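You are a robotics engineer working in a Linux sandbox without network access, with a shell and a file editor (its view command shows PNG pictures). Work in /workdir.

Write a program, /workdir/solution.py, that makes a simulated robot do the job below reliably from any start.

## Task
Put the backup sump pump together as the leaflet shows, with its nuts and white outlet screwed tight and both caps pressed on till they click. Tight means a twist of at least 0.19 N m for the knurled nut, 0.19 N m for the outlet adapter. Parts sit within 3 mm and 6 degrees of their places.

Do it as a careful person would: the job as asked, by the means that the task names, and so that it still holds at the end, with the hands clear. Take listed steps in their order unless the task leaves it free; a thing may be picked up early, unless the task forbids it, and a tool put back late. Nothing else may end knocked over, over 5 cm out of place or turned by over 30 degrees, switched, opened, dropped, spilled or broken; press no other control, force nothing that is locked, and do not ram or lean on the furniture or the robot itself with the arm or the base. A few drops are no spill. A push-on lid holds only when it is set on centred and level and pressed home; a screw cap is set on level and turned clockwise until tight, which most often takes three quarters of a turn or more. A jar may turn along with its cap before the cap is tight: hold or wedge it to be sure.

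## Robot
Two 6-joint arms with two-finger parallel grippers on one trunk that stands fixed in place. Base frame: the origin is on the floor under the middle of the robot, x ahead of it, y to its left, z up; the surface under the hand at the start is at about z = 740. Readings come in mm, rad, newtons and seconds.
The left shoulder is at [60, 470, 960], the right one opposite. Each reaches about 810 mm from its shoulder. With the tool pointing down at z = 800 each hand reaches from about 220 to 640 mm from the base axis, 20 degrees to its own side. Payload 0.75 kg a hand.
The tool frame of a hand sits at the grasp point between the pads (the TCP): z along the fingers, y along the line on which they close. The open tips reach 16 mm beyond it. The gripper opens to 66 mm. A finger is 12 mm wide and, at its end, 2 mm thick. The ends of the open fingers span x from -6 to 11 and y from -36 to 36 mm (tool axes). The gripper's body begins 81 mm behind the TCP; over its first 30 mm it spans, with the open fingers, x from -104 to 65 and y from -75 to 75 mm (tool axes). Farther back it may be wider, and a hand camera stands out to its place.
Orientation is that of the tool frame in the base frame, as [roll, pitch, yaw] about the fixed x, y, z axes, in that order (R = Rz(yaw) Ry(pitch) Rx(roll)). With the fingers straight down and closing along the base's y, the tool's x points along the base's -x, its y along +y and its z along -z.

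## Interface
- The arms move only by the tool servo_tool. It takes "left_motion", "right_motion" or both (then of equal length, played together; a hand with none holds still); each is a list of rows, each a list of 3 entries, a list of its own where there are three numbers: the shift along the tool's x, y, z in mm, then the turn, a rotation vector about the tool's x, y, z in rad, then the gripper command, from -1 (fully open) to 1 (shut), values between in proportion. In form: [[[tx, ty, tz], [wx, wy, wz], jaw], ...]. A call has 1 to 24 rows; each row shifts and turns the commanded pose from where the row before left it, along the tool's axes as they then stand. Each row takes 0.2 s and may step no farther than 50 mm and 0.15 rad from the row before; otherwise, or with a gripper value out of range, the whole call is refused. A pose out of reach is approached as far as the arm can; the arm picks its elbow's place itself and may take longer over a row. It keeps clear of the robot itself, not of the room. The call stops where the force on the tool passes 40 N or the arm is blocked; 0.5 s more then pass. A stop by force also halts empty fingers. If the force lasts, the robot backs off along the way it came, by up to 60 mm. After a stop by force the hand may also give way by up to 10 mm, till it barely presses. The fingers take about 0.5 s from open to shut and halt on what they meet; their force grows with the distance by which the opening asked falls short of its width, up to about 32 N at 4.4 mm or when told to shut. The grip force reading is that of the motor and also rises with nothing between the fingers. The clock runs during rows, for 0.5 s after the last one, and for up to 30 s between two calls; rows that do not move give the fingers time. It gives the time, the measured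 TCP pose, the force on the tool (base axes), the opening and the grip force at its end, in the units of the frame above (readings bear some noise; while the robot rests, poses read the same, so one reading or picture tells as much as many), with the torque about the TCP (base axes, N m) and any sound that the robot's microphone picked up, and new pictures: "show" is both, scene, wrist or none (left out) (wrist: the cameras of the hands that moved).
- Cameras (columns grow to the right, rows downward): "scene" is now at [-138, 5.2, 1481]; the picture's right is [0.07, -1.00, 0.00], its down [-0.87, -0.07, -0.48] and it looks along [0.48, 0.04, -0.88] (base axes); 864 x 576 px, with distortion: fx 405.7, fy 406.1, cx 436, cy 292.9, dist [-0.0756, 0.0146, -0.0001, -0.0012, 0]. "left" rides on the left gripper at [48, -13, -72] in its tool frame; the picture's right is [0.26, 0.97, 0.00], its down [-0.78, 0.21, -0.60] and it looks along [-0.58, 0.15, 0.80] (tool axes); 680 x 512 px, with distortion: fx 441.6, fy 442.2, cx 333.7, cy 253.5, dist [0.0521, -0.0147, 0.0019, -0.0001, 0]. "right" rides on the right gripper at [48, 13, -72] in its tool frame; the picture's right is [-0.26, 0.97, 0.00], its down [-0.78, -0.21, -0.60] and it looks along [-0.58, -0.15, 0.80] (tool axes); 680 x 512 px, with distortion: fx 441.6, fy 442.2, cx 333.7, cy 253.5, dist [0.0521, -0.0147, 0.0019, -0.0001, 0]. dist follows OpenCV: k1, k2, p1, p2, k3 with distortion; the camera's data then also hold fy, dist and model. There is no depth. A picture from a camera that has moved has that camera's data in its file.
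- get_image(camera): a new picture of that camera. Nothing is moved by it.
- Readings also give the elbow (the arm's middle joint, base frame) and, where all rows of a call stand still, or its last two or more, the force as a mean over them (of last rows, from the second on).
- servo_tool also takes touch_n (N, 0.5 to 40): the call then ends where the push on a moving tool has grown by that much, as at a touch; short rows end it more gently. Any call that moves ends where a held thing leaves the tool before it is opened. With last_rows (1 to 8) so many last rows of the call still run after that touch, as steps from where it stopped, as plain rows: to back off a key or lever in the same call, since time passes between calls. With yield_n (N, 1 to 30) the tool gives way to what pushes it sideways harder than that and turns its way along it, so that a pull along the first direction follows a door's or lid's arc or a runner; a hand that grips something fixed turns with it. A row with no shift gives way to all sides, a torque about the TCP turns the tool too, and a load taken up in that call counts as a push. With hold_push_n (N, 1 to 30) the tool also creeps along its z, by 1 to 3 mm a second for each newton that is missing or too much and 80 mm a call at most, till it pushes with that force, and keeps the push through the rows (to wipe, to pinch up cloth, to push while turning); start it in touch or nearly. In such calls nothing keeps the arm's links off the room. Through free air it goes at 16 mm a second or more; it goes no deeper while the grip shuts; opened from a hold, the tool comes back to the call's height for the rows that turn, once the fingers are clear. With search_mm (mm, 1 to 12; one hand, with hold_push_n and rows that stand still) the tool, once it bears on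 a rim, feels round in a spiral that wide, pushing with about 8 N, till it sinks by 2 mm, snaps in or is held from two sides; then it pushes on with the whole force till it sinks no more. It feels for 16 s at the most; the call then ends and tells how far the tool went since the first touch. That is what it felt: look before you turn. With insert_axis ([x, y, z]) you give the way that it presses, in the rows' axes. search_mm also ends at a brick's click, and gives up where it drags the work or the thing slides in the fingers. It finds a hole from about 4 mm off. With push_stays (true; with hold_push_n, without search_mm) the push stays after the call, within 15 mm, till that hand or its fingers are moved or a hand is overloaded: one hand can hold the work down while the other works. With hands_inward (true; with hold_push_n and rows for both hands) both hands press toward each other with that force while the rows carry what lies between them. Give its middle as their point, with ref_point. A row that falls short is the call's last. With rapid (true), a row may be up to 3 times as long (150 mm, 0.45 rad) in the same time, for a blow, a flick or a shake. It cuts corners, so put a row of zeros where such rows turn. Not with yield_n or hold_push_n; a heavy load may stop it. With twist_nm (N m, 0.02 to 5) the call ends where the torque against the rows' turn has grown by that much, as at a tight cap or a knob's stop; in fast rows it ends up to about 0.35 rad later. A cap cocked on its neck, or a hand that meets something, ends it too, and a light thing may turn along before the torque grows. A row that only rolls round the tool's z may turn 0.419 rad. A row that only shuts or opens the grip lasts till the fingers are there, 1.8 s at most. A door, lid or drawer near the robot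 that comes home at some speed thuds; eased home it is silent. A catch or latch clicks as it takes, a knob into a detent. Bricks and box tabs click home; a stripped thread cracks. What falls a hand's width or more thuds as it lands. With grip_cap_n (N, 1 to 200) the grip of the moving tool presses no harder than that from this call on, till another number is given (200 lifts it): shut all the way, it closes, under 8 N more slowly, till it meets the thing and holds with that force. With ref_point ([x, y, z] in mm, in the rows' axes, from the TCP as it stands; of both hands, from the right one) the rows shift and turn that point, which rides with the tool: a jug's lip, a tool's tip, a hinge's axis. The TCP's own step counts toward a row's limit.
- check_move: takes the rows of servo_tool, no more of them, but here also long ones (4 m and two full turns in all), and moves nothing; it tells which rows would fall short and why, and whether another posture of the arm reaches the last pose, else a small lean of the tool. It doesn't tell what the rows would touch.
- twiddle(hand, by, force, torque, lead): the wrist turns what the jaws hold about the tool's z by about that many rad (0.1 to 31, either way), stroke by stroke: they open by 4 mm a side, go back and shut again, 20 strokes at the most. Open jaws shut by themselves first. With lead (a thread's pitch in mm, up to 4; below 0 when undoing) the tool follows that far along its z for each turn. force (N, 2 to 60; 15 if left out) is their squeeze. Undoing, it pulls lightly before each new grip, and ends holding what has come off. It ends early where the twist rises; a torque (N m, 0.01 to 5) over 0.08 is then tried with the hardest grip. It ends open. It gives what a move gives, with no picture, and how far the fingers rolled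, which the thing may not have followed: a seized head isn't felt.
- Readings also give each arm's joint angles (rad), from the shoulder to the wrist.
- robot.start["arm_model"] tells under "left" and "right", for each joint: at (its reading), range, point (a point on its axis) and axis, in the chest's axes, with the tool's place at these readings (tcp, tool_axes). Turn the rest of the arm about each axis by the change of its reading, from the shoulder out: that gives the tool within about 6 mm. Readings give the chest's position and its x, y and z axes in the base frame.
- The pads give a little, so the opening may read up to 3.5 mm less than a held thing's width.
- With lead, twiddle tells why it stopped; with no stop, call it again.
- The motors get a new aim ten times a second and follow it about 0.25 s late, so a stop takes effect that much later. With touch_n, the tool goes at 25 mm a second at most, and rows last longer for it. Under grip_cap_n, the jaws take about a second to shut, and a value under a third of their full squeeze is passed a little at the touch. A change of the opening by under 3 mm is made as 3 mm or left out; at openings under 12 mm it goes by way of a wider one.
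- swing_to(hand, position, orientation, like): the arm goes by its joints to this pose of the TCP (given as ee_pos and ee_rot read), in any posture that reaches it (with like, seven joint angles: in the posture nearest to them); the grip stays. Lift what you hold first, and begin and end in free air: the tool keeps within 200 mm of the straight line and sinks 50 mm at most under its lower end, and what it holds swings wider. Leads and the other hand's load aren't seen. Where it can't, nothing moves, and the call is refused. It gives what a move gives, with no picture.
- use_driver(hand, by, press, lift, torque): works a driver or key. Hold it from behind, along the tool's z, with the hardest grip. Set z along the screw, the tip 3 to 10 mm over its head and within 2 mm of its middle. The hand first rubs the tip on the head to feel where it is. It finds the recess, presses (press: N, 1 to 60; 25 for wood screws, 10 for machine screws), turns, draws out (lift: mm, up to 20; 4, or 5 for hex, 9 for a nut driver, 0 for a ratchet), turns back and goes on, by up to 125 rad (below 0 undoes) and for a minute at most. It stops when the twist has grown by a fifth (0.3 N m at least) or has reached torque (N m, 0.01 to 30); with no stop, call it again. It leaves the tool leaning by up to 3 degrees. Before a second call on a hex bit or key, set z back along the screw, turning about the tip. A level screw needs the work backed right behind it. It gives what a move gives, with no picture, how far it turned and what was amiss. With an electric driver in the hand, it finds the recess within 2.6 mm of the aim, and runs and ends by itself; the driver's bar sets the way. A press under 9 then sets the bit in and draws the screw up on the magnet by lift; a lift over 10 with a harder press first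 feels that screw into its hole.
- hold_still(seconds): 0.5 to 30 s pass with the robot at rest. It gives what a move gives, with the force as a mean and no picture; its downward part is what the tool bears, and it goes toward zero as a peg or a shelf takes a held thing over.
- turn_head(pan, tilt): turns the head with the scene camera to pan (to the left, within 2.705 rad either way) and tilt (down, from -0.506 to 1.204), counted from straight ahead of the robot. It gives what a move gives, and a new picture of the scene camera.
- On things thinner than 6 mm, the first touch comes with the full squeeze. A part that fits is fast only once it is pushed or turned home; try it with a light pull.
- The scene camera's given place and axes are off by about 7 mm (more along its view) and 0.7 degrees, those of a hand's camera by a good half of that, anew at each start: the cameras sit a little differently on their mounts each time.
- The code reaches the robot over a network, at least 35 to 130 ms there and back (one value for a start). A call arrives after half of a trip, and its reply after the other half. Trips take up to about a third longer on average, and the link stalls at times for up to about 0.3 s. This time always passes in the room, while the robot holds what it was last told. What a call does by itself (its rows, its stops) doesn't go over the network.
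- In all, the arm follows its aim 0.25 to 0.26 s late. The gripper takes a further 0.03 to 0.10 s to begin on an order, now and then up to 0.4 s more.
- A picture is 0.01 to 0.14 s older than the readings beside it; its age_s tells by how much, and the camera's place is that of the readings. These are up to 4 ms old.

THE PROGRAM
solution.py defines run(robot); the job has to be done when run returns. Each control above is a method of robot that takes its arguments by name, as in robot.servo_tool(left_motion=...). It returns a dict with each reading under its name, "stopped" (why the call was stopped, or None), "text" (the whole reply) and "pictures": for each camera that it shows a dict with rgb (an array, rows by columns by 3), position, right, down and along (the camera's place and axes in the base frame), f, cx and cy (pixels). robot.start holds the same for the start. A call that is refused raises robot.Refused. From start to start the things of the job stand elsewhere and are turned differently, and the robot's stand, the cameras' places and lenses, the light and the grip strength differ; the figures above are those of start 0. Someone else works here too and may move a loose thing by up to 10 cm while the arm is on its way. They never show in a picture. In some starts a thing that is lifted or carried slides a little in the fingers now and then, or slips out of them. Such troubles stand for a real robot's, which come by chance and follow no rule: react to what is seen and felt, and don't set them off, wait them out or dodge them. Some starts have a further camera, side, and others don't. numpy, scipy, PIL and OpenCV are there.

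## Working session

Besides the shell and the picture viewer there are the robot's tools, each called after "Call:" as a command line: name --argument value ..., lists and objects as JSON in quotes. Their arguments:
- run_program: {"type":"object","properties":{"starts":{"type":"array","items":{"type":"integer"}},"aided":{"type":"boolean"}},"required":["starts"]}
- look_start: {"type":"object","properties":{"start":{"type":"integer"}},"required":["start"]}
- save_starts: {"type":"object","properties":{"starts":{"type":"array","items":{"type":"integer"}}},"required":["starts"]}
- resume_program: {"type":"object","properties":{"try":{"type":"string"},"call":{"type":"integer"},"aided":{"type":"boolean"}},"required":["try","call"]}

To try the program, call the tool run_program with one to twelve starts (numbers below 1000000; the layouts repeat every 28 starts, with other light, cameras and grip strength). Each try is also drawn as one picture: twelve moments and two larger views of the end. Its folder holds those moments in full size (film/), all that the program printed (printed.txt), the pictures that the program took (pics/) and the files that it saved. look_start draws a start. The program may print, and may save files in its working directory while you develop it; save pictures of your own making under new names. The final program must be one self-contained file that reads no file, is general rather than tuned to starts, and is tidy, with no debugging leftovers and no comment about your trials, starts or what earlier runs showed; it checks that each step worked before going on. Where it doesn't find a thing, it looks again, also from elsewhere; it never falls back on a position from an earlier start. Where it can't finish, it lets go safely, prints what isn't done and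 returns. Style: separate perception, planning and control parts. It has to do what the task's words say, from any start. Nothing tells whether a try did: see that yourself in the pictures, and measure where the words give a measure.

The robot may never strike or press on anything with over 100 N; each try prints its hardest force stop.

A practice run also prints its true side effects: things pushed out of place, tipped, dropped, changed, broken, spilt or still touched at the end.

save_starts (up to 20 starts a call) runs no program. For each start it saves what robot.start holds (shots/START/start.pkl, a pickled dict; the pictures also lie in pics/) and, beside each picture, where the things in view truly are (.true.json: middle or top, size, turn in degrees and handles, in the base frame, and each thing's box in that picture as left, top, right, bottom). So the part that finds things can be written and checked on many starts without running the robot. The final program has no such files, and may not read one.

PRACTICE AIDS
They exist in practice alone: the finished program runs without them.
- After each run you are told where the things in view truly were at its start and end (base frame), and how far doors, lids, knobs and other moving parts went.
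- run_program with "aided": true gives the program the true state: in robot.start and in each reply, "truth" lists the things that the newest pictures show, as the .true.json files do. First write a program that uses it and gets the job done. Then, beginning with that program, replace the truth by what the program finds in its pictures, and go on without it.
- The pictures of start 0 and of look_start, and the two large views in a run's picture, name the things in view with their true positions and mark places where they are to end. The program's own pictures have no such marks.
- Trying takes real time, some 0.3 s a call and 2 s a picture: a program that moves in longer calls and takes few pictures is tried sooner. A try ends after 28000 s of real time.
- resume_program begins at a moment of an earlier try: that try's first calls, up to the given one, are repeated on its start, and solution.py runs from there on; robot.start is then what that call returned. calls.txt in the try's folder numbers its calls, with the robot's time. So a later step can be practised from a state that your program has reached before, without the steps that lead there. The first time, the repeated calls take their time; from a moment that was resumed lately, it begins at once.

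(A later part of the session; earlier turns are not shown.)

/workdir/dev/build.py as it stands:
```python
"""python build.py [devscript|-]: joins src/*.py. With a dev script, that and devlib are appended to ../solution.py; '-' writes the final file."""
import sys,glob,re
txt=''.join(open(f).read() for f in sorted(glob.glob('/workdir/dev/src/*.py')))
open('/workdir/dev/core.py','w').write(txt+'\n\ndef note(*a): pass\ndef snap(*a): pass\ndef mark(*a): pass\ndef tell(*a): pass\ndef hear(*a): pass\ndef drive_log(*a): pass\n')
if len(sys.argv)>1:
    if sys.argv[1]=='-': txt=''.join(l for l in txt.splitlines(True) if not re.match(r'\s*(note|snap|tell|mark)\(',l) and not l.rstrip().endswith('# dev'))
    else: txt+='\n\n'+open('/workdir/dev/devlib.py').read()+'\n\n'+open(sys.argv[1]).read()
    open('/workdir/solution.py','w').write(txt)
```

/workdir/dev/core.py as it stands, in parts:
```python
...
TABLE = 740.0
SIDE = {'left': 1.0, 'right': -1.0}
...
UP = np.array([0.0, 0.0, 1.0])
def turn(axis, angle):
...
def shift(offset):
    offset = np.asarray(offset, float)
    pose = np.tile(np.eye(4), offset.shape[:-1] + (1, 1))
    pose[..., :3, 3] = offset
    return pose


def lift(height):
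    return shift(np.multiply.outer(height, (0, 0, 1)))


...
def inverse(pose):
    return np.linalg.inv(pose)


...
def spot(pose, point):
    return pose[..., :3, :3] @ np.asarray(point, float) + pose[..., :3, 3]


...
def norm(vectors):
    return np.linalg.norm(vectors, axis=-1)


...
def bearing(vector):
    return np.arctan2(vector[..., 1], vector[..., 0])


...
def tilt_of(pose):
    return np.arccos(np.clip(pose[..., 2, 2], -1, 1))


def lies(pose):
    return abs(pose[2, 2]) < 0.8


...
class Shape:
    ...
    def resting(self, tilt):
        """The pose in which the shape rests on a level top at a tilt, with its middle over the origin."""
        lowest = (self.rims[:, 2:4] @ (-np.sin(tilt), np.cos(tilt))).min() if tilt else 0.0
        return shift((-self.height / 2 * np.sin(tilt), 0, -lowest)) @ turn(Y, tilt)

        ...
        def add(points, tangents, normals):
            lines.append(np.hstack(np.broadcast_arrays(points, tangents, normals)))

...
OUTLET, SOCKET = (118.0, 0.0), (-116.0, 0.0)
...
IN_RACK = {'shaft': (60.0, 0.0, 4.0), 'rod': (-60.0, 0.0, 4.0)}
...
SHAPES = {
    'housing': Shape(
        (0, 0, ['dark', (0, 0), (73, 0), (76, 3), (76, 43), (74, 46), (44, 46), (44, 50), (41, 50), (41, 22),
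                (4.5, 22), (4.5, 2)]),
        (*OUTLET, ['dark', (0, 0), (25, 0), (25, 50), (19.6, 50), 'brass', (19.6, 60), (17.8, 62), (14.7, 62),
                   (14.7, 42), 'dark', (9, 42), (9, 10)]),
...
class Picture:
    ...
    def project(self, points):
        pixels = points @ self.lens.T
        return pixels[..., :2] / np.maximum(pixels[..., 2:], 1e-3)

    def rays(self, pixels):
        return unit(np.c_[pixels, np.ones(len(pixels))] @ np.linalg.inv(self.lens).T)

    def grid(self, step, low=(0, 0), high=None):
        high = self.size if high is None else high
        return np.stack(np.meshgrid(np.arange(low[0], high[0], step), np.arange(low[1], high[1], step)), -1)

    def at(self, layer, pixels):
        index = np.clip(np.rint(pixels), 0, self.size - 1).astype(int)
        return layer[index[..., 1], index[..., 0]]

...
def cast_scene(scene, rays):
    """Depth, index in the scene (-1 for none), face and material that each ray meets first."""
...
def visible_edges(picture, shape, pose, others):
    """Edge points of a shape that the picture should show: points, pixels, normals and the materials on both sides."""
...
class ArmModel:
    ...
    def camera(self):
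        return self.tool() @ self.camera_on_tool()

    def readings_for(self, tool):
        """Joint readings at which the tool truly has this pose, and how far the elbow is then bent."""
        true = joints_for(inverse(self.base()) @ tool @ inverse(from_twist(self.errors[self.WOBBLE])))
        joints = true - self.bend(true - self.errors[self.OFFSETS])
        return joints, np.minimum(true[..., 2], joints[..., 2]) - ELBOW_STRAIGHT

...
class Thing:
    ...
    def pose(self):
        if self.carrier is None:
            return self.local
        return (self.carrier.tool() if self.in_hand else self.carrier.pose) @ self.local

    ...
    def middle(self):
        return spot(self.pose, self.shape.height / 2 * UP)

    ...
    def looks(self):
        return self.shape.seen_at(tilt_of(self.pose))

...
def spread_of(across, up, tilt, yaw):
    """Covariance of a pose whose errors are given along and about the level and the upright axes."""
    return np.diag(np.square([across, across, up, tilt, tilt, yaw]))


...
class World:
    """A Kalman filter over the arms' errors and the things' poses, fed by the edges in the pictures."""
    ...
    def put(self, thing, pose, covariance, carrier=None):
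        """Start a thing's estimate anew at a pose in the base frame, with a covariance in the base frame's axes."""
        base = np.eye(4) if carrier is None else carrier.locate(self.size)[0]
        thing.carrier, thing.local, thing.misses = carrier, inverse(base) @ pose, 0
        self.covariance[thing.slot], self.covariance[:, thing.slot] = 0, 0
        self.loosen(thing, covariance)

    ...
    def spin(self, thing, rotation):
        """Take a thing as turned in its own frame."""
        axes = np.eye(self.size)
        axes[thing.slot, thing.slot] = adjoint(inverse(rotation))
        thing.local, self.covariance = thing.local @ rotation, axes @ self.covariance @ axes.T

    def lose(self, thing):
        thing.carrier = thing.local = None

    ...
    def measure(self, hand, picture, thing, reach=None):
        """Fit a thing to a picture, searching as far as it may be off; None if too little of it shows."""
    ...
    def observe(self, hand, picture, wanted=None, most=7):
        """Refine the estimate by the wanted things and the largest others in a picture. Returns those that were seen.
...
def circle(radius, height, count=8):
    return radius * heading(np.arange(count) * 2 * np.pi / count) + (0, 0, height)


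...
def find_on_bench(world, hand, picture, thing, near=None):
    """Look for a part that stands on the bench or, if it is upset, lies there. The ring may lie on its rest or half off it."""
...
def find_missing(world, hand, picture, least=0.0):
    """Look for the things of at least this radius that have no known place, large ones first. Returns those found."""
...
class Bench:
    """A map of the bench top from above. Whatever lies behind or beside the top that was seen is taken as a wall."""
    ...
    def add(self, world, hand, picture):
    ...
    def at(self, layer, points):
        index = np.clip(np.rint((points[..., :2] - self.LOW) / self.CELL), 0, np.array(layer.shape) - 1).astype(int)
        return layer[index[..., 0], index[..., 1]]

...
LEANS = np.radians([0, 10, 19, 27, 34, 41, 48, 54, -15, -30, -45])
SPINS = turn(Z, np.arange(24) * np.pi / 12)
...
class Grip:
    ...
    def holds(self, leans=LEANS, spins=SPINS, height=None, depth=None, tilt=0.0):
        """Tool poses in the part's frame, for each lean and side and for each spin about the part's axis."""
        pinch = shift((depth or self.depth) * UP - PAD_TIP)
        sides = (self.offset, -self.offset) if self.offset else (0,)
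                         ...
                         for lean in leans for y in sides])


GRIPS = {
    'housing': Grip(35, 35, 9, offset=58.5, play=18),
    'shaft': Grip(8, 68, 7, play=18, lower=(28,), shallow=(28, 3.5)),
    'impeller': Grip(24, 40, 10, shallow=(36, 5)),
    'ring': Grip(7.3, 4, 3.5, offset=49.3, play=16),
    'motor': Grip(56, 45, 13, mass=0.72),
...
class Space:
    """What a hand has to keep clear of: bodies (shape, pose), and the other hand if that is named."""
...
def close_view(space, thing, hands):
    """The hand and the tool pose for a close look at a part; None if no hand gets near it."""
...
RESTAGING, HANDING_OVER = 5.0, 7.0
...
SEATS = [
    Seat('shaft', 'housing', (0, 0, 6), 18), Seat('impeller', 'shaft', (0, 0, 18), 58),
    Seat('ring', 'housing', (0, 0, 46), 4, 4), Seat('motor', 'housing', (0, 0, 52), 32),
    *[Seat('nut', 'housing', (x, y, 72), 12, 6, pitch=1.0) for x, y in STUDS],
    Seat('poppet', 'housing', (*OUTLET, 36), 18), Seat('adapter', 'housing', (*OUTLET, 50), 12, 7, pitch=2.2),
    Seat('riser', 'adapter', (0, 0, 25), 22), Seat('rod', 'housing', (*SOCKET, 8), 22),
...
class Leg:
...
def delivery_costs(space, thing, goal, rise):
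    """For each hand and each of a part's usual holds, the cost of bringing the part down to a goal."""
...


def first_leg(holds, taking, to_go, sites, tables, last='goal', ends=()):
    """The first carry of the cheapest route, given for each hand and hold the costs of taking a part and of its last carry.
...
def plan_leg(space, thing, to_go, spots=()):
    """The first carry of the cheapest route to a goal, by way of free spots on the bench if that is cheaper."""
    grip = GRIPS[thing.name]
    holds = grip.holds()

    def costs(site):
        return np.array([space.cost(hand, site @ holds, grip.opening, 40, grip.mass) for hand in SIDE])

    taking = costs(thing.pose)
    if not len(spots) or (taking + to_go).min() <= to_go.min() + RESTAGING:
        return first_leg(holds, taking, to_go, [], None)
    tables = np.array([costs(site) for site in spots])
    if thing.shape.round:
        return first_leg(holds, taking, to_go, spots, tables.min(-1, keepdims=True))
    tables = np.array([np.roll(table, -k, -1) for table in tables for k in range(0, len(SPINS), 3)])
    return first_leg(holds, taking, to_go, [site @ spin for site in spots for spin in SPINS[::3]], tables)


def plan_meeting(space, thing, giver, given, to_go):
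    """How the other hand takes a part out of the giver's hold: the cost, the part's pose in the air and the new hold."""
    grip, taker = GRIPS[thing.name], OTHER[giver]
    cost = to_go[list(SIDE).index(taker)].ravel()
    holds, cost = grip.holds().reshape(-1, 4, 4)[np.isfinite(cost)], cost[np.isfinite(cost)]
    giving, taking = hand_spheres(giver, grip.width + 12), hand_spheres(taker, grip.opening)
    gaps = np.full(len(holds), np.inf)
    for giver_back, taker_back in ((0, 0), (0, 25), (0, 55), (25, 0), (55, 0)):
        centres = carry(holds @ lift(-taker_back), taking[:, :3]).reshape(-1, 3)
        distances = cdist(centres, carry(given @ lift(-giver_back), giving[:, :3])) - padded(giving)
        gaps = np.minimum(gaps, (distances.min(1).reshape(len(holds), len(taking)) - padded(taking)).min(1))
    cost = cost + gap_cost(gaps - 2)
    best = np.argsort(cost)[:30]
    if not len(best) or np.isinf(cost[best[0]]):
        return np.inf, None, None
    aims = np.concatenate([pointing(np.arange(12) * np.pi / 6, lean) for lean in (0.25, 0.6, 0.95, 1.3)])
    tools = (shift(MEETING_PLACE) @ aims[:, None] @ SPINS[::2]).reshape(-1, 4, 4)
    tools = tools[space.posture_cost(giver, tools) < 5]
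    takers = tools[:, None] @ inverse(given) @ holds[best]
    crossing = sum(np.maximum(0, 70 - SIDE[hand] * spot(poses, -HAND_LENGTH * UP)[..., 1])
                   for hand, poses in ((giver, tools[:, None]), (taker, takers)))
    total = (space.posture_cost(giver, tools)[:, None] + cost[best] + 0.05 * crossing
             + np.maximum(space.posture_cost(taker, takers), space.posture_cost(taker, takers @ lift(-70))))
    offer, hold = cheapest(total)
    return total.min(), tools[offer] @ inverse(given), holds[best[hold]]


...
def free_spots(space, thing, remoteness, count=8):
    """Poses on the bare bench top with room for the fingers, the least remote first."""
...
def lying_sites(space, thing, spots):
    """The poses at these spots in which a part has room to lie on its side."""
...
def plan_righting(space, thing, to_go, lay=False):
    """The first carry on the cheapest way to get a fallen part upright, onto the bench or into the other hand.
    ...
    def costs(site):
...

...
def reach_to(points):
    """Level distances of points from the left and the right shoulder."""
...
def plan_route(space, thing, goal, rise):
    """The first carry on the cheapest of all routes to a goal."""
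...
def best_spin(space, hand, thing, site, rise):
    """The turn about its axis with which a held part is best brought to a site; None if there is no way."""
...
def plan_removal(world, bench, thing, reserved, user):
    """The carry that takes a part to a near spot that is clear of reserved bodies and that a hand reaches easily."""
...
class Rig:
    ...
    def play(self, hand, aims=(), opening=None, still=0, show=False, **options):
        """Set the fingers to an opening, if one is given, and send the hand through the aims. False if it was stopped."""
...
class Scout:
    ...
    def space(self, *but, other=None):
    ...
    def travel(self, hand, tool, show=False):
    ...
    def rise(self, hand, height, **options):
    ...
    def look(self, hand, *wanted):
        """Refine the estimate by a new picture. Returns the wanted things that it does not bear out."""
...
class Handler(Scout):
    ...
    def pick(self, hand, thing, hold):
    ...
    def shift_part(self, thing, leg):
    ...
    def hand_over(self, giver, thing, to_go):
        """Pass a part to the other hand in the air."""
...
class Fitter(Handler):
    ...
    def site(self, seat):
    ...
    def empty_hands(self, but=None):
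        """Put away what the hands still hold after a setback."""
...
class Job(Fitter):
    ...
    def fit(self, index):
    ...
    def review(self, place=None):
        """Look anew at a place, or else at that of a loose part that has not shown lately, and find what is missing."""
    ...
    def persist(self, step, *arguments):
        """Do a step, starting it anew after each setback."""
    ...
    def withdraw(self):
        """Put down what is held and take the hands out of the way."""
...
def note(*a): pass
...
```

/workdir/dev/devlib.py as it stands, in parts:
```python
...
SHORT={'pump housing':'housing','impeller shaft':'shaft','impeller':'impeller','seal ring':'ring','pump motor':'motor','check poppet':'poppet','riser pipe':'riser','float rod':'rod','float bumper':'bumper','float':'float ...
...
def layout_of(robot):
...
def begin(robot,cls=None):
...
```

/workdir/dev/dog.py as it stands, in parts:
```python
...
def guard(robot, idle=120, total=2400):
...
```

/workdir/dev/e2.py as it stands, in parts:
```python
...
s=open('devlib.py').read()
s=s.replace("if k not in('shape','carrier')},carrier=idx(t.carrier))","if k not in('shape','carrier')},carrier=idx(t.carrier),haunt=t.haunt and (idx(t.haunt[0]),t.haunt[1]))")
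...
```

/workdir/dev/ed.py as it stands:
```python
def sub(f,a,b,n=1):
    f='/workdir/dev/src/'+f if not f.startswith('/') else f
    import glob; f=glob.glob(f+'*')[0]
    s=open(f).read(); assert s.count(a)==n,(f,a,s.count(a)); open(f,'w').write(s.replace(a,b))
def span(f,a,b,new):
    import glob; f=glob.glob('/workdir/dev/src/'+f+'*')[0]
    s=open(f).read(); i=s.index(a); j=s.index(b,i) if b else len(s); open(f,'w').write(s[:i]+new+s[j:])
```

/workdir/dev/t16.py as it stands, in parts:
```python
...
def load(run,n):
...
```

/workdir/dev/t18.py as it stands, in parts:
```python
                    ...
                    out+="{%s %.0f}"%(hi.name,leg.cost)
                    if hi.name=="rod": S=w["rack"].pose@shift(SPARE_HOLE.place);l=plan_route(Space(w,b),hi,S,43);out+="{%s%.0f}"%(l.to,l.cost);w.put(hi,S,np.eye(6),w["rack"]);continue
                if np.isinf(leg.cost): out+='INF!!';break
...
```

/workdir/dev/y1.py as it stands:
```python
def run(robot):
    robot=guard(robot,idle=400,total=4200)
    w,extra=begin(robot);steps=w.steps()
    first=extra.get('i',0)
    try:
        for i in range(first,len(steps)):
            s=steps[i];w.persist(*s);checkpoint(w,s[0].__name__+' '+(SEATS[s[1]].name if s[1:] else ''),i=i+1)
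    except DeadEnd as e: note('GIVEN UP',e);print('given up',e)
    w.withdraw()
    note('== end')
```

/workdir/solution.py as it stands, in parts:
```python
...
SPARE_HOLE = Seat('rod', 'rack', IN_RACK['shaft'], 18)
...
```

```bash
cd /workdir/dev; cat > e5.py <<'E'
from ed import *
sub('50',"""    def costs(site):
        tools, cost = site @ holds, np.full((2, *holds.shape[:2]), np.inf)
        apt = (np.abs(tools[..., 2, 1]) < 0.15) & (tools[..., 2, 2] < -0.3)
        cost[:, apt] = [space.cost(hand, tools[apt], grip.opening, 40) for hand in SIDE]
        return cost
""","""    def costs(site, most_askew=0.15):
        tools, cost = site @ holds, np.full((2, *holds.shape[:2]), np.inf)
        askew = np.abs(tools[..., 2, 1])
        apt = (askew < most_askew) & (tools[..., 2, 2] < -0.3)
        cost[:, apt] = [space.cost(hand, tools[apt], grip.opening, 40) + 20 * askew[apt] for hand in SIDE]
        return cost
""")
sub('50',"costs(thing.pose)\n    tables = np.array([costs(site).min","costs(thing.pose, 0.6)\n    tables = np.array([costs(site).min")
sub('50',"""    cost = to_go[list(SIDE).index(taker)].ravel()
""","""    cost = to_go[list(SIDE).index(taker)]
    cost = (cost if thing.name in IN_RACK else np.minimum(cost, 2 * RESTAGING + 4 * np.abs(LEANS)[:, None])).ravel()
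""")
sub('/workdir/dev/t18.py',"""if hi.name=="rod": S=w["rack"].pose@shift(SPARE_HOLE.place);l=plan_route(Space(w,b),hi,S,43);out+="{%s%.0f}"%(l.to,l.cost);w.put(hi,S,np.eye(6),w["rack"]);continue""",
"""res=[(SHAPES['motor'],shift((*th.middle[:2],TABLE)))]
                    if hi.name=="rod": l=plan_righting(Space(w,b,extra=res),hi,delivery_costs(Space(w,b),hi,H.pose@shift((*SOCKET,8)),47),lay=True)
                    else: l=plan_removal(w,b,hi,res,np.argmin(reach_to(hi.place)))
                    out+="{%s %s %.0f}"%(l.hand,l.to,l.cost)
                    if np.isfinite(l.cost): out+='{lean%.0f q%s at %s}'%(np.degrees(np.pi-tilt_of(l.hold)),w.arms[l.hand].readings_for(hi.pose@l.hold)[0],l.site[:2,3].round());w.put(hi,l.site,np.eye(6));continue""")
E
python e5.py && python build.py; OMP_NUM_THREADS=1 python t37.py 0 3 6 | grep "^6" | grep "shaft\|impel\|popp\|rod" & OMP_NUM_THREADS=1 python t18.py all 6 20 22; wait
```

```text
6 [513.  69.] -> [450. 125.]  [nut left 0.5] l138 l138 l138 0.5s
     sha:r44=4 imp:l0=0 rin:l0=19 mot:l27=7 nut:l27=2(l100/0) nut:l10=1(l120/0) nut:l0=0(l120/0) pop:{rod inf}{right bench 21}{lean65 q[ 0.71  1.02  1.11 -1.34  1.07 -1.15] at [505. -42.]}r34>l0=2 ada:r0>l0=0(l140/0) ris:r0>l0=0 rod:r84H11 bum:l27=3 flo:r27=2 cap:l0=1 sto:l18=1 12s
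20 [595.  62.] -> [478. 156.]  l168 l167 l166 l113 l114 l115 0.4s
     sha:r54=10 imp:l0=0 rin:l0=19 mot:l27=7 nut:l10=1(l120/0) nut:l27=2(l100/0) nut:l0=0(l120/0) pop:{rod 24}{right bench 20}{lean65 q[ 0.65  1.08  0.96 -1.23  1.27  1.96] at [ 344. -382.]}r34=4 ada:r27=2(l140/10) ris:r29=2 rod:r85H11 bum:r0>l27=3 flo:r10>l0=0 cap:l34=4 sto:l0=0 7s
22 [629. 106.] -> [480. 174.]  [nut left 0.2] [nut left 0.0] [nut left 0.0] l147 l147 l147 l173 l172 l144 1.1s
     sha:r54H20 imp:l0=0 rin:l0=18 mot:l44=12 nut:l0=0(l120/0) nut:l0=0(l100/0) nut:l0=0(l120/0) pop:{rod inf}{right bench 20}{lean45 q[ 0.54  1.    0.9  -0.79  0.8   1.24] at [ 368. -272.]}r48=9 ada:r27=2(l140/0) ris:r44=3 rod:r75H11 bum:r18>l27=3 flo:r10>l27=2 cap:l34=4 sto:l18=2 8s
6 shaft     90 at [691. -75.]: INF!! 4s
6 impeller 119 at [481. 586.]: l37(34)bench119 l33(19)bench119 r23(12)hand 23s
6 poppet   107 at [ 726. -222.]: INF!! 7s
6 rod       91 at [ 708. -307.]: INF!! 5s
```

```bash
cd /workdir/dev; cat > y6.py <<'E'
def topple_leg(w,thing,k):
    space=w.space();grip=GRIPS[thing.name];holds=grip.holds(np.radians(np.arange(-175,180,10)),SPINS,*grip.shallow)
    def costs(site):
        tools,cost=site@holds,np.full((2,*holds.shape[:2]),np.inf);apt=(np.abs(tools[...,2,1])<.15)&(tools[...,2,2]<-.3)
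        cost[:,apt]=[space.cost(h,tools[apt],grip.opening,40) for h in SIDE];return cost
    spots=free_spots(space,thing,lambda p:reach_to(p).max(0),7)+free_spots(space,thing,lambda p:norm(p-thing.place)+reach_to(p).min(0),2)
    ly=lying_sites(space,thing,spots)
    ends=[lift(18)@s for s in ly] if k==1 else [lift(6)@s@thing.rests[k] for s in spots]
    sites=ends+(ly if k>1 else [])
    tables=np.array([costs(s).min(-1,keepdims=True) for s in sites])
    leg=first_leg(holds,costs(thing.pose),np.full(tables.shape[1:],np.inf),sites,tables,ends=ends)
    return leg,any(leg.site is e for e in ends)
def truth_of(w,thing):
    note('  EST',thing.name,thing.middle,'tilt',np.degrees(tilt_of(thing.pose)),'yaw',np.degrees(bearing(thing.pose[:3,2])),'TRUE',[(t['centre'],t['tilt'],t['yaw']) for t in w.rig.reply.get('truth') or [] if SHORT.get(t['name'])==thing.name and norm(t['centre']-thing.middle)<80])
def topple(w,thing,k):
    for _ in range(3):
        leg,last=topple_leg(w,thing,k);note('topple',thing.name,k,leg.cost,last)
        if np.isinf(leg.cost): return
        if not last: w.shift_part(thing,leg);continue
        w.pick(leg.hand,thing,leg.hold);spin=best_spin(w.space(),leg.hand,thing,leg.site,40)
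        w.travel(leg.hand,leg.site@spin@inverse(thing.local),show=True);w.look(leg.hand,thing)
        w.rig.play(leg.hand,opening=min(66,w.arms[leg.hand].width+14));place=thing.place;w.world.lose(thing)
        w.rise(leg.hand,60);w.review(place);truth_of(w,thing);return
def right(w,thing):
    i=[s.name for s in SEATS].index(thing.name);seat=SEATS[i]
    if thing.name in('shaft','impeller','rod','poppet'): w.parts[i]=thing;return w.fit(i)
    w.empty_hands()
    for _ in range(4):
        truth_of(w,thing)
        if not thing.fallen: return
        leg=plan_route(w.space(),thing,w.site(SEATS[0])@lift(80),30)
        if leg.to=='hand': w.pick(leg.hand,thing,leg.hold);w.hand_over(leg.hand,thing,np.zeros((2,len(LEANS),24)));w.empty_hands()
        else: w.shift_part(thing,leg)
def run(robot):
    robot=guard(robot,idle=400,total=3000);L=layout_of(robot) if robot.start['clock']==0 else None
    w,extra=begin(robot)
    todo={3:['nut','stop','bumper'],0:['cap','float','nut'],4:['adapter','riser','poppet'],21:['shaft','impeller','rod']}[L]
    if L in(4,21): w.persist(w.make_room)
    for name in todo:
        thing=w.world[name]
        try:
            for k in range(1,len(thing.rests)):
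                note('===== topple',name,k);w.persist(topple,w,thing,k)
            note('===== right',name);w.persist(right,w,thing)
        except DeadEnd as e:
            note('GIVEN UP',e)
            if not thing.known: w.world.put(thing,shift((900,0,300)),np.eye(6));thing.fixed=True
            w.withdraw()
    w.withdraw();note('== end')
E
python build.py y6.py
```

```text
(no output)
```

Call:
run_program --starts '[3,0,4,21]' --aided true

```text
start 3: the program crashed; ended at 88 s after 23 calls; force stops 0; side effects: none; picture: runs/044_start3/film.png
truly, at the start (base frame, mm): pump housing middle [414.0, 80.0, 782.0], turned -94.0 degrees; impeller shaft middle [540.0, -95.0, 782.0], turned -90.0 degrees; impeller middle [380.0, 580.0, 766.0], turned 141.0 degrees; seal ring middle [328.0, 386.0, 755.0], turned -86.0 degrees; pump motor middle [487.0, 347.0, 776.0], turned 168.0 degrees; check poppet middle [587.0, -158.0, 759.0], turned -55.0 degrees; riser pipe middle [303.0, -105.0, 780.0], turned 96.0 degrees; float rod middle [540.0, -215.0, 811.0], turned -90.0 degrees; float bumper middle [344.0, -283.0, 747.0], turned 70.0 degrees; float middle [643.0, -269.0, 765.0], turned 157.0 degrees; knurled nut middle [291.0, 170.0, 748.0], turned -72.0 degrees; knurled nut middle [449.0, -136.0, 748.0], turned -175.0 degrees; knurled nut middle [532.0, 209.0, 748.0], turned -113.0 degrees; terminal cap middle [603.0, 490.0, 750.0], turned -108.0 degrees; outlet adapter middle [347.0, -176.0, 763.0], turned -57.0 degrees; float stop middle [238.0, 66.0, 749.0], turned 77.0 degrees
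truly, at the end (base frame, mm): pump housing middle [414.0, 80.0, 782.0], turned -94.0 degrees; impeller shaft middle [540.0, -95.0, 782.0], turned -90.0 degrees; impeller middle [380.0, 580.0, 766.0], turned 141.0 degrees; seal ring middle [328.0, 386.0, 755.0], turned -86.0 degrees; pump motor middle [487.0, 347.0, 776.0], turned 168.0 degrees; check poppet middle [587.0, -158.0, 759.0], turned -55.0 degrees; riser pipe middle [303.0, -105.0, 780.0], turned 96.0 degrees; float rod middle [540.0, -215.0, 811.0], turned -90.0 degrees; float bumper middle [344.0, -283.0, 747.0], turned 70.0 degrees; float middle [643.0, -269.0, 765.0], turned 157.0 degrees; knurled nut middle [291.0, 170.0, 748.0], turned -72.0 degrees; knurled nut middle [449.0, -136.0, 748.0], turned -175.0 degrees; knurled nut middle [532.0, 209.0, 748.0], turned -113.0 degrees; terminal cap middle [603.0, 490.0, 750.0], turned -108.0 degrees; outlet adapter middle [347.0, -176.0, 763.0], turned -57.0 degrees; float stop middle [238.0, 66.0, 749.0], turned 77.0 degrees
Traceback (most recent call last):
  File "solution.py", line 2826, in run
    w,extra=begin(robot)
            ~~~~~^^^^^^^
  File "solution.py", line 2779, in begin
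    w.persist(w.survey);checkpoint(w,'survey');return w,{}
    ~~~~~~~~~^^^^^^^^^^
  File "solution.py", line 2665, in persist
    return step(*arguments)
  File "solution.py", line 2134, in survey
    self.study(hand, picture, least)
    ~~~~~~~~~~^^^^^^^^^^^^^^^^^^^^^^
  File "solution.py", line 2090, in study
    found = find_missing(world, hand, picture, least)
  File "solution.py", line 1203, in find_missing
    if thing.name not in failed and not find_on_bench(world, hand, picture, thing):
                                        ~~~~~~~~~~~~~^^^^^^^^^^^^^^^^^^^^^^^^^^^^^
  File "solution.py", line 1158, in find_on_bench
    groups = [[pose] for pose in likely_poses(world, hand, picture, thing, np.eye(4), level)]
                                 ~~~~~~~~~~~~^^^^^^^^^^^^^^^^^^^^^^^^^^^^^^^^^^^^^^^^^^^^^^^
  File "solution.py", line 1079, in likely_poses
    material, low, high = BADGES.get('lying ' * lies(rest) + thing.name) or BADGES[thing.name]
                                     ~~~~~~~~~^~~~~~~~~~~~
TypeError: can't multiply sequence by non-int of type 'numpy.bool'

start 0: the program crashed; ended at 86 s after 23 calls; force stops 0; side effects: none; picture: runs/044_start0/film.png
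truly, at the start (base frame, mm): pump housing middle [444.0, -18.0, 782.0], turned 102.0 degrees; impeller shaft middle [590.0, -195.0, 782.0], turned -90.0 degrees; impeller middle [405.0, 451.0, 766.0], turned 157.0 degrees; seal ring middle [402.0, 302.0, 752.0], turned -90.0 degrees; pump motor middle [553.0, 235.0, 776.0], turned 73.0 degrees; check poppet middle [539.0, -438.0, 759.0], turned -144.0 degrees; riser pipe middle [481.0, -465.0, 780.0], turned 126.0 degrees; float rod middle [590.0, -315.0, 811.0], turned -90.0 degrees; float bumper middle [288.0, -32.0, 747.0], turned -90.0 degrees; float middle [422.0, -264.0, 765.0], turned 106.0 degrees; knurled nut middle [431.0, -199.0, 748.0], turned -77.0 degrees; knurled nut middle [603.0, -29.0, 748.0], turned -138.0 degrees; knurled nut middle [379.0, 194.0, 748.0], turned 156.0 degrees; terminal cap middle [667.0, 483.0, 750.0], turned -83.0 degrees; outlet adapter middle [510.0, -361.0, 763.0], turned 91.0 degrees; float stop middle [441.0, -356.0, 749.0], turned 31.0 degrees
truly, at the end (base frame, mm): pump housing middle [444.0, -18.0, 782.0], turned 102.0 degrees; impeller shaft middle [590.0, -195.0, 782.0], turned -90.0 degrees; impeller middle [405.0, 451.0, 766.0], turned 157.0 degrees; seal ring middle [402.0, 302.0, 752.0], turned -90.0 degrees; pump motor middle [553.0, 235.0, 776.0], turned 73.0 degrees; check poppet middle [539.0, -438.0, 759.0], turned -144.0 degrees; riser pipe middle [481.0, -465.0, 780.0], turned 126.0 degrees; float rod middle [590.0, -315.0, 811.0], turned -90.0 degrees; float bumper middle [288.0, -32.0, 747.0], turned -90.0 degrees; float middle [422.0, -264.0, 765.0], turned 106.0 degrees; knurled nut middle [431.0, -199.0, 748.0], turned -77.0 degrees; knurled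 nut middle [603.0, -29.0, 748.0], turned -138.0 degrees; knurled nut middle [379.0, 194.0, 748.0], turned 156.0 degrees; terminal cap middle [667.0, 483.0, 750.0], turned -83.0 degrees; outlet adapter middle [510.0, -361.0, 763.0], turned 91.0 degrees; float stop middle [441.0, -356.0, 749.0], turned 31.0 degrees
Traceback (most recent call last):
  File "solution.py", line 2826, in run
    w,extra=begin(robot)
            ~~~~~^^^^^^^
  File "solution.py", line 2779, in begin
    w.persist(w.survey);checkpoint(w,'survey');return w,{}
    ~~~~~~~~~^^^^^^^^^^
  File "solution.py", line 2665, in persist
    return step(*arguments)
  File "solution.py", line 2134, in survey
    self.study(hand, picture, least)
    ~~~~~~~~~~^^^^^^^^^^^^^^^^^^^^^^
  File "solution.py", line 2090, in study
    found = find_missing(world, hand, picture, least)
  File "solution.py", line 1203, in find_missing
    if thing.name not in failed and not find_on_bench(world, hand, picture, thing):
                                        ~~~~~~~~~~~~~^^^^^^^^^^^^^^^^^^^^^^^^^^^^^
  File "solution.py", line 1158, in find_on_bench
    groups = [[pose] for pose in likely_poses(world, hand, picture, thing, np.eye(4), level)]
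                                 ~~~~~~~~~~~~^^^^^^^^^^^^^^^^^^^^^^^^^^^^^^^^^^^^^^^^^^^^^^^
  File "solution.py", line 1079, in likely_poses
    material, low, high = BADGES.get('lying ' * lies(rest) + thing.name) or BADGES[thing.name]
                                     ~~~~~~~~~^~~~~~~~~~~~
TypeError: can't multiply sequence by non-int of type 'numpy.bool'

start 4: the program crashed; ended at 88 s after 24 calls; force stops 0; side effects: none; picture: runs/044_start4/film.png
truly, at the start (base frame, mm): pump housing middle [546.0, 133.0, 782.0], turned -91.0 degrees; impeller shaft middle [590.0, -95.0, 782.0], turned -90.0 degrees; impeller middle [361.0, 546.0, 766.0], turned -116.0 degrees; seal ring middle [379.0, 369.0, 755.0], turned -91.0 degrees; pump motor middle [544.0, 380.0, 776.0], turned -144.0 degrees; check poppet middle [508.0, -261.0, 759.0], turned -114.0 degrees; riser pipe middle [484.0, -323.0, 780.0], turned 91.0 degrees; float rod middle [590.0, -215.0, 811.0], turned -90.0 degrees; float bumper middle [419.0, -300.0, 747.0], turned 42.0 degrees; float middle [475.0, -139.0, 765.0], turned 33.0 degrees; knurled nut middle [521.0, -60.0, 748.0], turned 144.0 degrees; knurled nut middle [395.0, -102.0, 748.0], turned 51.0 degrees; knurled nut middle [340.0, -163.0, 748.0], turned 113.0 degrees; terminal cap middle [590.0, 579.0, 750.0], turned -77.0 degrees; outlet adapter middle [407.0, 109.0, 763.0], turned 17.0 degrees; float stop middle [448.0, -76.0, 749.0], turned -57.0 degrees
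truly, at the end (base frame, mm): pump housing middle [546.0, 133.0, 782.0], turned -91.0 degrees; impeller shaft middle [590.0, -95.0, 782.0], turned -90.0 degrees; impeller middle [361.0, 546.0, 766.0], turned -116.0 degrees; seal ring middle [379.0, 369.0, 755.0], turned -91.0 degrees; pump motor middle [544.0, 380.0, 776.0], turned -144.0 degrees; check poppet middle [508.0, -261.0, 759.0], turned -114.0 degrees; riser pipe middle [484.0, -323.0, 780.0], turned 91.0 degrees; float rod middle [590.0, -215.0, 811.0], turned -90.0 degrees; float bumper middle [419.0, -300.0, 747.0], turned 42.0 degrees; float middle [475.0, -139.0, 765.0], turned 33.0 degrees; knurled nut middle [521.0, -60.0, 748.0], turned 144.0 degrees; knurled nut middle [395.0, -102.0, 748.0], turned 51.0 degrees; knurled nut middle [340.0, -163.0, 748.0], turned 113.0 degrees; terminal cap middle [590.0, 579.0, 750.0], turned -77.0 degrees; outlet adapter middle [407.0, 109.0, 763.0], turned 17.0 degrees; float stop middle [448.0, -76.0, 749.0], turned -57.0 degrees
Traceback (most recent call last):
  File "solution.py", line 2826, in run
    w,extra=begin(robot)
            ~~~~~^^^^^^^
  File "solution.py", line 2779, in begin
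    w.persist(w.survey);checkpoint(w,'survey');return w,{}
    ~~~~~~~~~^^^^^^^^^^
  File "solution.py", line 2665, in persist
    return step(*arguments)
  File "solution.py", line 2134, in survey
    self.study(hand, picture, least)
    ~~~~~~~~~~^^^^^^^^^^^^^^^^^^^^^^
  File "solution.py", line 2090, in study
    found = find_missing(world, hand, picture, least)
  File "solution.py", line 1203, in find_missing
    if thing.name not in failed and not find_on_bench(world, hand, picture, thing):
                                        ~~~~~~~~~~~~~^^^^^^^^^^^^^^^^^^^^^^^^^^^^^
  File "solution.py", line 1158, in find_on_bench
    groups = [[pose] for pose in likely_poses(world, hand, picture, thing, np.eye(4), level)]
                                 ~~~~~~~~~~~~^^^^^^^^^^^^^^^^^^^^^^^^^^^^^^^^^^^^^^^^^^^^^^^
  File "solution.py", line 1079, in likely_poses
    material, low, high = BADGES.get('lying ' * lies(rest) + thing.name) or BADGES[thing.name]
                                     ~~~~~~~~~^~~~~~~~~~~~
TypeError: can't multiply sequence by non-int of type 'numpy.bool'

start 21: the program crashed; ended at 86 s after 24 calls; force stops 0; side effects: none; picture: runs/044_start21/film.png
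truly, at the start (base frame, mm): pump housing middle [603.0, 99.0, 782.0], turned -88.0 degrees; impeller shaft middle [640.0, -145.0, 782.0], turned -90.0 degrees; impeller middle [519.0, 466.0, 766.0], turned 180.0 degrees; seal ring middle [455.0, 336.0, 750.0], turned -85.0 degrees; pump motor middle [605.0, 325.0, 776.0], turned -90.0 degrees; check poppet middle [462.0, -377.0, 759.0], turned -124.0 degrees; riser pipe middle [504.0, -232.0, 780.0], turned -11.0 degrees; float rod middle [640.0, -265.0, 811.0], turned -90.0 degrees; float bumper middle [382.0, -147.0, 747.0], turned -157.0 degrees; float middle [597.0, -345.0, 765.0], turned -17.0 degrees; knurled nut middle [371.0, 2.0, 748.0], turned -161.0 degrees; knurled nut middle [551.0, -89.0, 748.0], turned -19.0 degrees; knurled nut middle [364.0, 94.0, 748.0], turned -61.0 degrees; terminal cap middle [672.0, 492.0, 750.0], turned -74.0 degrees; outlet adapter middle [711.0, -352.0, 763.0], turned 178.0 degrees; float stop middle [495.0, -137.0, 749.0], turned 105.0 degrees
truly, at the end (base frame, mm): pump housing middle [603.0, 99.0, 782.0], turned -88.0 degrees; impeller shaft middle [640.0, -145.0, 782.0], turned -90.0 degrees; impeller middle [519.0, 466.0, 766.0], turned 180.0 degrees; seal ring middle [455.0, 336.0, 750.0], turned -85.0 degrees; pump motor middle [605.0, 325.0, 776.0], turned -90.0 degrees; check poppet middle [462.0, -377.0, 759.0], turned -124.0 degrees; riser pipe middle [504.0, -232.0, 780.0], turned -11.0 degrees; float rod middle [640.0, -265.0, 811.0], turned -90.0 degrees; float bumper middle [382.0, -147.0, 747.0], turned -157.0 degrees; float middle [597.0, -345.0, 765.0], turned -17.0 degrees; knurled nut middle [371.0, 2.0, 748.0], turned -161.0 degrees; knurled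 nut middle [551.0, -89.0, 748.0], turned -19.0 degrees; knurled nut middle [364.0, 94.0, 748.0], turned -61.0 degrees; terminal cap middle [672.0, 492.0, 750.0], turned -74.0 degrees; outlet adapter middle [711.0, -352.0, 763.0], turned 178.0 degrees; float stop middle [495.0, -137.0, 749.0], turned 105.0 degrees
Traceback (most recent call last):
  File "solution.py", line 2826, in run
    w,extra=begin(robot)
            ~~~~~^^^^^^^
  File "solution.py", line 2779, in begin
    w.persist(w.survey);checkpoint(w,'survey');return w,{}
    ~~~~~~~~~^^^^^^^^^^
  File "solution.py", line 2665, in persist
    return step(*arguments)
  File "solution.py", line 2134, in survey
    self.study(hand, picture, least)
    ~~~~~~~~~~^^^^^^^^^^^^^^^^^^^^^^
  File "solution.py", line 2090, in study
    found = find_missing(world, hand, picture, least)
  File "solution.py", line 1203, in find_missing
    if thing.name not in failed and not find_on_bench(world, hand, picture, thing):
                                        ~~~~~~~~~~~~~^^^^^^^^^^^^^^^^^^^^^^^^^^^^^
  File "solution.py", line 1158, in find_on_bench
    groups = [[pose] for pose in likely_poses(world, hand, picture, thing, np.eye(4), level)]
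                                 ~~~~~~~~~~~~^^^^^^^^^^^^^^^^^^^^^^^^^^^^^^^^^^^^^^^^^^^^^^^
  File "solution.py", line 1079, in likely_poses
    material, low, high = BADGES.get('lying ' * lies(rest) + thing.name) or BADGES[thing.name]
                                     ~~~~~~~~~^~~~~~~~~~~~
TypeError: can't multiply sequence by non-int of type 'numpy.bool'
```

```bash
cd /workdir/dev; python - <<'E'
from ed import *
sub('10',"return abs(pose[2, 2]) < 0.8","return bool(abs(pose[2, 2]) < 0.8)")
E
python build.py y6.py; cat > t38.py <<'E'
from t16 import *
import time
core.note=lambda *a: print(*a) if 'v' in sys.argv else None
for n in (6,7,8,9,10,11,12):
    W,hand,pic,T=load('043_start6',n);t=time.time();W.observe(hand,pic);print(n,[x.name for x in find_missing(W,hand,pic)],'%.1f'%(time.time()-t))
for n in (130,131,132,139,140,141,142,143,144):
    W,hand,pic,T=load('043_start6',n);th=[t for t in W.things if t.name=='nut' and t.carrier is None][0];W.lose(th);th.upset=True;W.observe(hand,pic);t=time.time()
    ok=find_on_bench(W,hand,pic,th);print(n,ok,ok and (th.middle,np.degrees(tilt_of(th.pose)).round(),np.degrees(bearing(th.pose[:3,2])).round()),'%.1f'%(time.time()-t))
W,hand,pic,T=load('043_start6',141);b=Bench();b.bare+=100
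print(close_view(Space(W,b),W['bumper'],['left','right']))
E
python t38.py; python -m pyflakes core.py 2>&1 | head
```

```text
6 ['nut', 'nut', 'nut', 'bumper', 'float', 'stop'] 0.4
7 ['rack', 'shaft', 'poppet', 'rod'] 0.4
8 [] 0.3
9 ['nut', 'nut', 'cap'] 0.4
10 ['nut', 'poppet', 'bumper', 'stop'] 0.6
11 ['nut', 'nut', 'nut', 'bumper', 'stop'] 0.4
12 ['poppet'] 0.2
130 True (array([ 404.46, -107.2 ,  752.  ]), np.float64(90.0), np.float64(-174.0)) 0.4
131 False False 0.6
132 False False 0.9
139 True (array([ 400.27, -105.28,  752.02]), np.float64(90.0), np.float64(-69.0)) 0.6
140 False False 0.2
141 False False 0.5
142 False False 0.6
143 False False 0.3
144 False False 0.3
('left', array([[ -0.54,   0.84,   0.05, 369.21],
       [  0.83,   0.55,  -0.08, -12.84],
       [ -0.1 ,   0.  ,  -1.  , 838.47],
       [  0.  ,   0.  ,   0.  ,   1.  ]]))
python3.13: No module named pyflakes
```

```bash
cd /workdir/dev; cat > t39.py <<'E'
from t16 import *
# python t39.py RUN name pics... : all fallen hypotheses of a part, with the best drawn
run,name=sys.argv[1:3];ims=[]
for n in [int(a) for a in sys.argv[3:] if a.isdigit()]:
    W,hand,pic,T=load(run,n);th=[t for t in W.things if t.name==name and t.carrier is None];th=([t for t in th if not t.known]+[t for t in th if t.upset]+th)[0];W.lose(th);th.upset=True;th.decoys=[];W.observe(hand,pic)
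    rows=[];m0=World.measure
    def m(s,h,p,t,reach=None):
        r=m0(s,h,p,t,reach)
        if r and r[0]: rows.append((r[0].quality+r[1].score,r[0].quality,r[1].score,r[1].on_bench,r[1].share,r[0].count,s.arms[h].camera()@r[0].pose,t.looks(),r[0].pose))
        return r
    World.measure=m;ok=find_on_bench(W,hand,pic,th);World.measure=m0
    rows.sort(key=lambda r:-r[0]);print(n,ok,len(rows),'TRUE',[(t['centre'],t['tilt'],t['yaw']) for t in T or [] if SHORT.get(t['name'])==name and t['tilt']>20])
    seen=set()
    for r in rows:
        k=(round(np.degrees(tilt_of(r[6]))/30),round(np.degrees(bearing(r[6][:3,2]))/45) if lies(r[6]) else 0)
        if k in seen or len(seen)>2: continue
        seen.add(k);print('   q%.2f c%.2f b%.2f sh%.2f n%d'%r[1:6],spot(r[6],(0,0,th.shape.height/2)).round(),'t%.0f y%.0f'%(np.degrees(tilt_of(r[6])),np.degrees(bearing(r[6][:3,2]))))
    if rows:
        r=rows[0];c=spot(r[8],(0,0,th.shape.height/2));p=pic.project(c);R=int(1.5*max(th.shape.radius,th.shape.height/2)*440/c[2])+8;s=300/(2*R)
        im=cv2.resize(cv2.getRectSubPix((255*(pic.rgb[...,::-1]/255.)**.75).astype(np.uint8),(2*R,2*R),tuple(map(float,p))),(300,300),interpolation=cv2.INTER_CUBIC)
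        for q in visible_edges(pic,r[7],r[8],[])[1]: cv2.circle(im,tuple(np.rint(((q-p)*s+149.5)*4).astype(int)),5,(0,255,0),-1,cv2.LINE_AA,2)
        ims.append(im)
if ims:
    while len(ims)>5 and len(ims)%5: ims.append(ims[0]*0)
    cv2.imwrite('/workdir/view/a.png',np.vstack([np.hstack(ims[i:i+5]) for i in range(0,len(ims),5)]))
E
python t39.py 043_start6 nut 130 131 132 139 140 141 142 143 144
```

```text
130 True 22 TRUE [([396.0, -111.0, 753.0], 90, 18.0)]
   q0.86 c0.52 b0.92 sh1.00 n35 [ 404. -107.  752.] t90 y-174
   q0.57 c0.52 b0.96 sh1.00 n58 [ 406. -110.  752.] t90 y-82
   q0.44 c0.45 b0.94 sh1.00 n34 [ 406. -115.  752.] t90 y91
131 False 14 TRUE [([396.0, -111.0, 753.0], 90, 18.0)]
   q0.62 c0.41 b0.99 sh1.00 n36 [ 400. -113.  752.] t90 y54
   q0.52 c0.38 b0.97 sh1.00 n53 [ 403. -115.  752.] t90 y-112
   q0.31 c0.41 b0.32 sh1.00 n37 [297.  -7. 752.] t90 y89
132 False 22 TRUE [([396.0, -111.0, 753.0], 90, 18.0)]
   q0.64 c0.70 b0.99 sh1.00 n33 [ 401. -111.  748.] t0 y70
   q0.68 c0.61 b0.28 sh0.89 n45 [297. 195. 752.] t90 y-72
   q0.53 c0.47 b0.96 sh1.00 n52 [ 400. -121.  748.] t180 y30
139 True 30 TRUE [([396.0, -111.0, 753.0], 90, 18.0)]
   q0.87 c0.82 b0.98 sh1.00 n33 [ 400. -105.  752.] t90 y-69
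   q0.73 c0.60 b0.97 sh1.00 n30 [ 403. -106.  748.] t0 y46
   q0.47 c0.75 b0.99 sh1.00 n30 [ 400. -102.  752.] t90 y-59
140 False 10 TRUE [([396.0, -111.0, 753.0], 90, 18.0)]
   q0.40 c0.44 b0.43 sh1.00 n37 [ 549. -492.  752.] t90 y-59
   q0.26 c0.39 b0.41 sh1.00 n33 [ 767. -487.  752.] t90 y-88
   q0.24 c0.39 b0.26 sh1.00 n17 [ 685. -524.  752.] t90 y-156
141 False 21 TRUE [([396.0, -111.0, 753.0], 90, 18.0)]
   q0.49 c0.56 b0.66 sh0.83 n19 [ 296. -430.  752.] t90 y91
   q0.47 c0.57 b0.68 sh0.87 n33 [ 298. -430.  752.] t90 y-94
   q0.50 c0.43 b0.49 sh0.77 n16 [ 295. -411.  748.] t180 y30
142 False 14 TRUE [([396.0, -111.0, 753.0], 90, 18.0)]
   q0.56 c0.44 b0.95 sh1.00 n49 [ 405. -114.  752.] t90 y-98
   q0.53 c0.42 b0.93 sh1.00 n34 [ 404. -122.  752.] t90 y54
   q0.47 c0.47 b0.95 sh1.00 n54 [ 404. -114.  752.] t90 y-144
143 False 9 TRUE [([396.0, -111.0, 753.0], 90, 18.0)]
   q0.40 c0.42 b0.44 sh1.00 n34 [ 667. -491.  752.] t90 y-85
   q0.34 c0.39 b0.23 sh1.00 n16 [ 744. -521.  752.] t90 y-158
   q0.23 c0.44 b0.41 sh1.00 n37 [ 564. -489.  752.] t90 y-60
144 False 11 TRUE [([396.0, -111.0, 753.0], 90, 18.0)]
   q0.17 c0.35 b0.16 sh1.00 n15 [1005. -466.  752.] t90 y-150
   q0.15 c0.37 b0.20 sh1.00 n15 [ 997. -500.  752.] t90 y60
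   q0.17 c0.35 b0.17 sh1.00 n17 [1002. -470.  752.] t90 y-90
```

View /workdir/view/a.png

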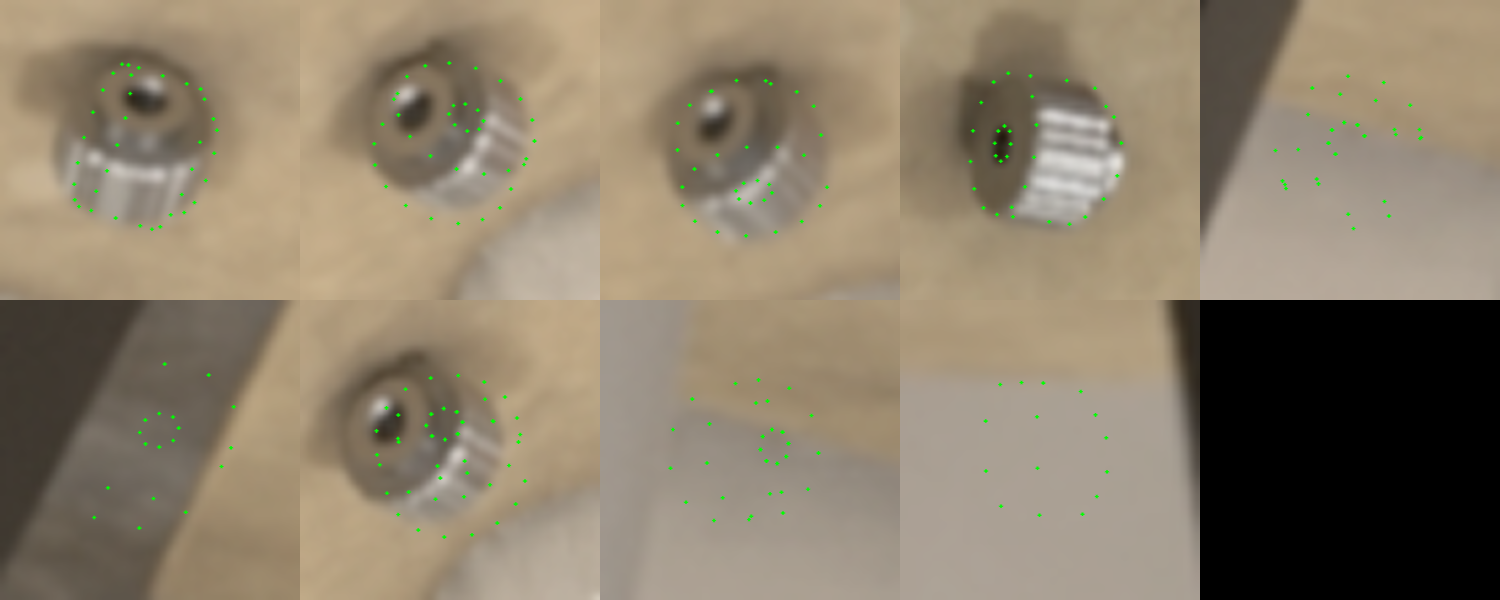

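```bash
cd /workdir/dev; cat > t40.py <<'E'
from t16 import *
import time
P=shift((400,-106,740))@turn(Z,np.radians(-70))@SHAPES['nut'].resting(np.pi/2);ims=[]
for n in (130,131,132,139,140,141,142,143,144):
    W,hand,pic,T=load('043_start6',n);th=[t for t in W.things if t.name=='nut' and t.carrier is None][0];W.lose(th);W.observe(hand,pic)
    W.put(th,P,spread_of(3,.4,.01,.1));f,c=W.measure(hand,pic,th)
    print(n,'q%.2f c%.2f n%d'%(f.quality,c.score,f.count),spot(W.arms[hand].camera()@f.pose,(0,0,8.3)),np.degrees(bearing((W.arms[hand].camera()@f.pose)[:3,2])).round())
    c=spot(f.pose,(0,0,8.3));p=pic.project(c);R=int(1.5*12*440/c[2])+8;s=300/(2*R)
    im=cv2.resize(cv2.getRectSubPix((255*(pic.rgb[...,::-1]/255.)**.75).astype(np.uint8),(2*R,2*R),tuple(map(float,p))),(300,300),interpolation=cv2.INTER_CUBIC)
    for q in visible_edges(pic,th.looks(),f.pose,[])[1]: cv2.circle(im,tuple(np.rint(((q-p)*s+149.5)*4).astype(int)),5,(0,255,0),-1,cv2.LINE_AA,2)
    ims.append(im)
    g=pic.grid(1,p-R,p+R).reshape(-1,2);_,o,face,mat=cast_scene([(th.looks(),f.pose)],pic.rays(g));t=pic.at(pic.tone,g)-pic.bench
    print('    ',*[f'{k}:{np.median(t[(o==0)&(face==k)],0)}' for k in np.unique(face[o==0]) if ((o==0)&(face==k)).sum()>15])
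ims.append(ims[0]*0);cv2.imwrite('/workdir/view/a.png',np.vstack([np.hstack(ims[:5]),np.hstack(ims[5:])]))
E
python t40.py
```

```text
130 q0.73 c0.73 n59 [ 400.83 -105.74  751.98] -72.0
     0:[-0.48 -0.01  0.04] 1:[-0.44 -0.08  0.16] 2:[-0.49 -0.01  0.06] 3:[-0.1  -0.08  0.16] 5:[-0.92 -0.03  0.09]
131 q0.79 c0.65 n55 [ 400.83 -105.5   751.92] -71.0
     0:[-0.48 -0.    0.04] 1:[-0.57 -0.04  0.12] 2:[-0.52 -0.01  0.05] 3:[-0.15 -0.05  0.14] 5:[-0.89 -0.03  0.09]
132 q0.81 c0.63 n52 [ 401.08 -105.29  751.96] -68.0
     0:[-0.46 -0.01  0.05] 1:[-0.51 -0.07  0.14] 2:[-0.43 -0.02  0.07] 3:[-0.15 -0.05  0.14] 5:[-0.83 -0.03  0.07]
139 q0.87 c0.82 n33 [ 400.33 -105.27  752.04] -69.0
     1:[ 0.11 -0.08  0.19] 3:[ 0.13 -0.1   0.22] 4:[-0.66  0.    0.01]
140 q0.68 c0.76 n141 [ 401.27 -105.18  751.71] -66.0
     0:[-0.38  0.    0.01] 1:[-0.47 -0.09  0.17] 2:[-0.45 -0.01  0.05] 3:[-0.12 -0.08  0.17] 5:[-0.96 -0.09  0.15]
141 q0.79 c0.71 n61 [ 400.63 -105.72  752.  ] -73.0
     0:[-0.48 -0.01  0.04] 1:[-0.58 -0.07  0.15] 2:[-0.49 -0.02  0.07] 3:[-0.11 -0.07  0.16] 5:[-0.93 -0.01  0.07]
142 q0.78 c0.66 n56 [ 400.79 -105.52  751.92] -71.0
     0:[-0.47 -0.    0.05] 1:[-0.52 -0.05  0.13] 2:[-0.49 -0.02  0.06] 3:[-0.12 -0.05  0.14] 5:[-0.88 -0.02  0.08]
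143 q0.71 c0.77 n142 [ 401.08 -104.82  751.81] -69.0
     0:[-0.4   0.    0.01] 1:[-0.43 -0.09  0.18] 2:[-0.48 -0.01  0.04] 3:[-0.12 -0.09  0.17] 5:[-0.95 -0.08  0.17]
144 q0.79 c0.72 n196 [ 400.9  -105.3   752.11] -68.0
     0:[-0.6  -0.    0.01] 1:[-0.59 -0.07  0.15] 2:[-0.52 -0.01  0.02] 3:[-0.03 -0.08  0.17] 5:[-0.86 -0.06  0.13]
```

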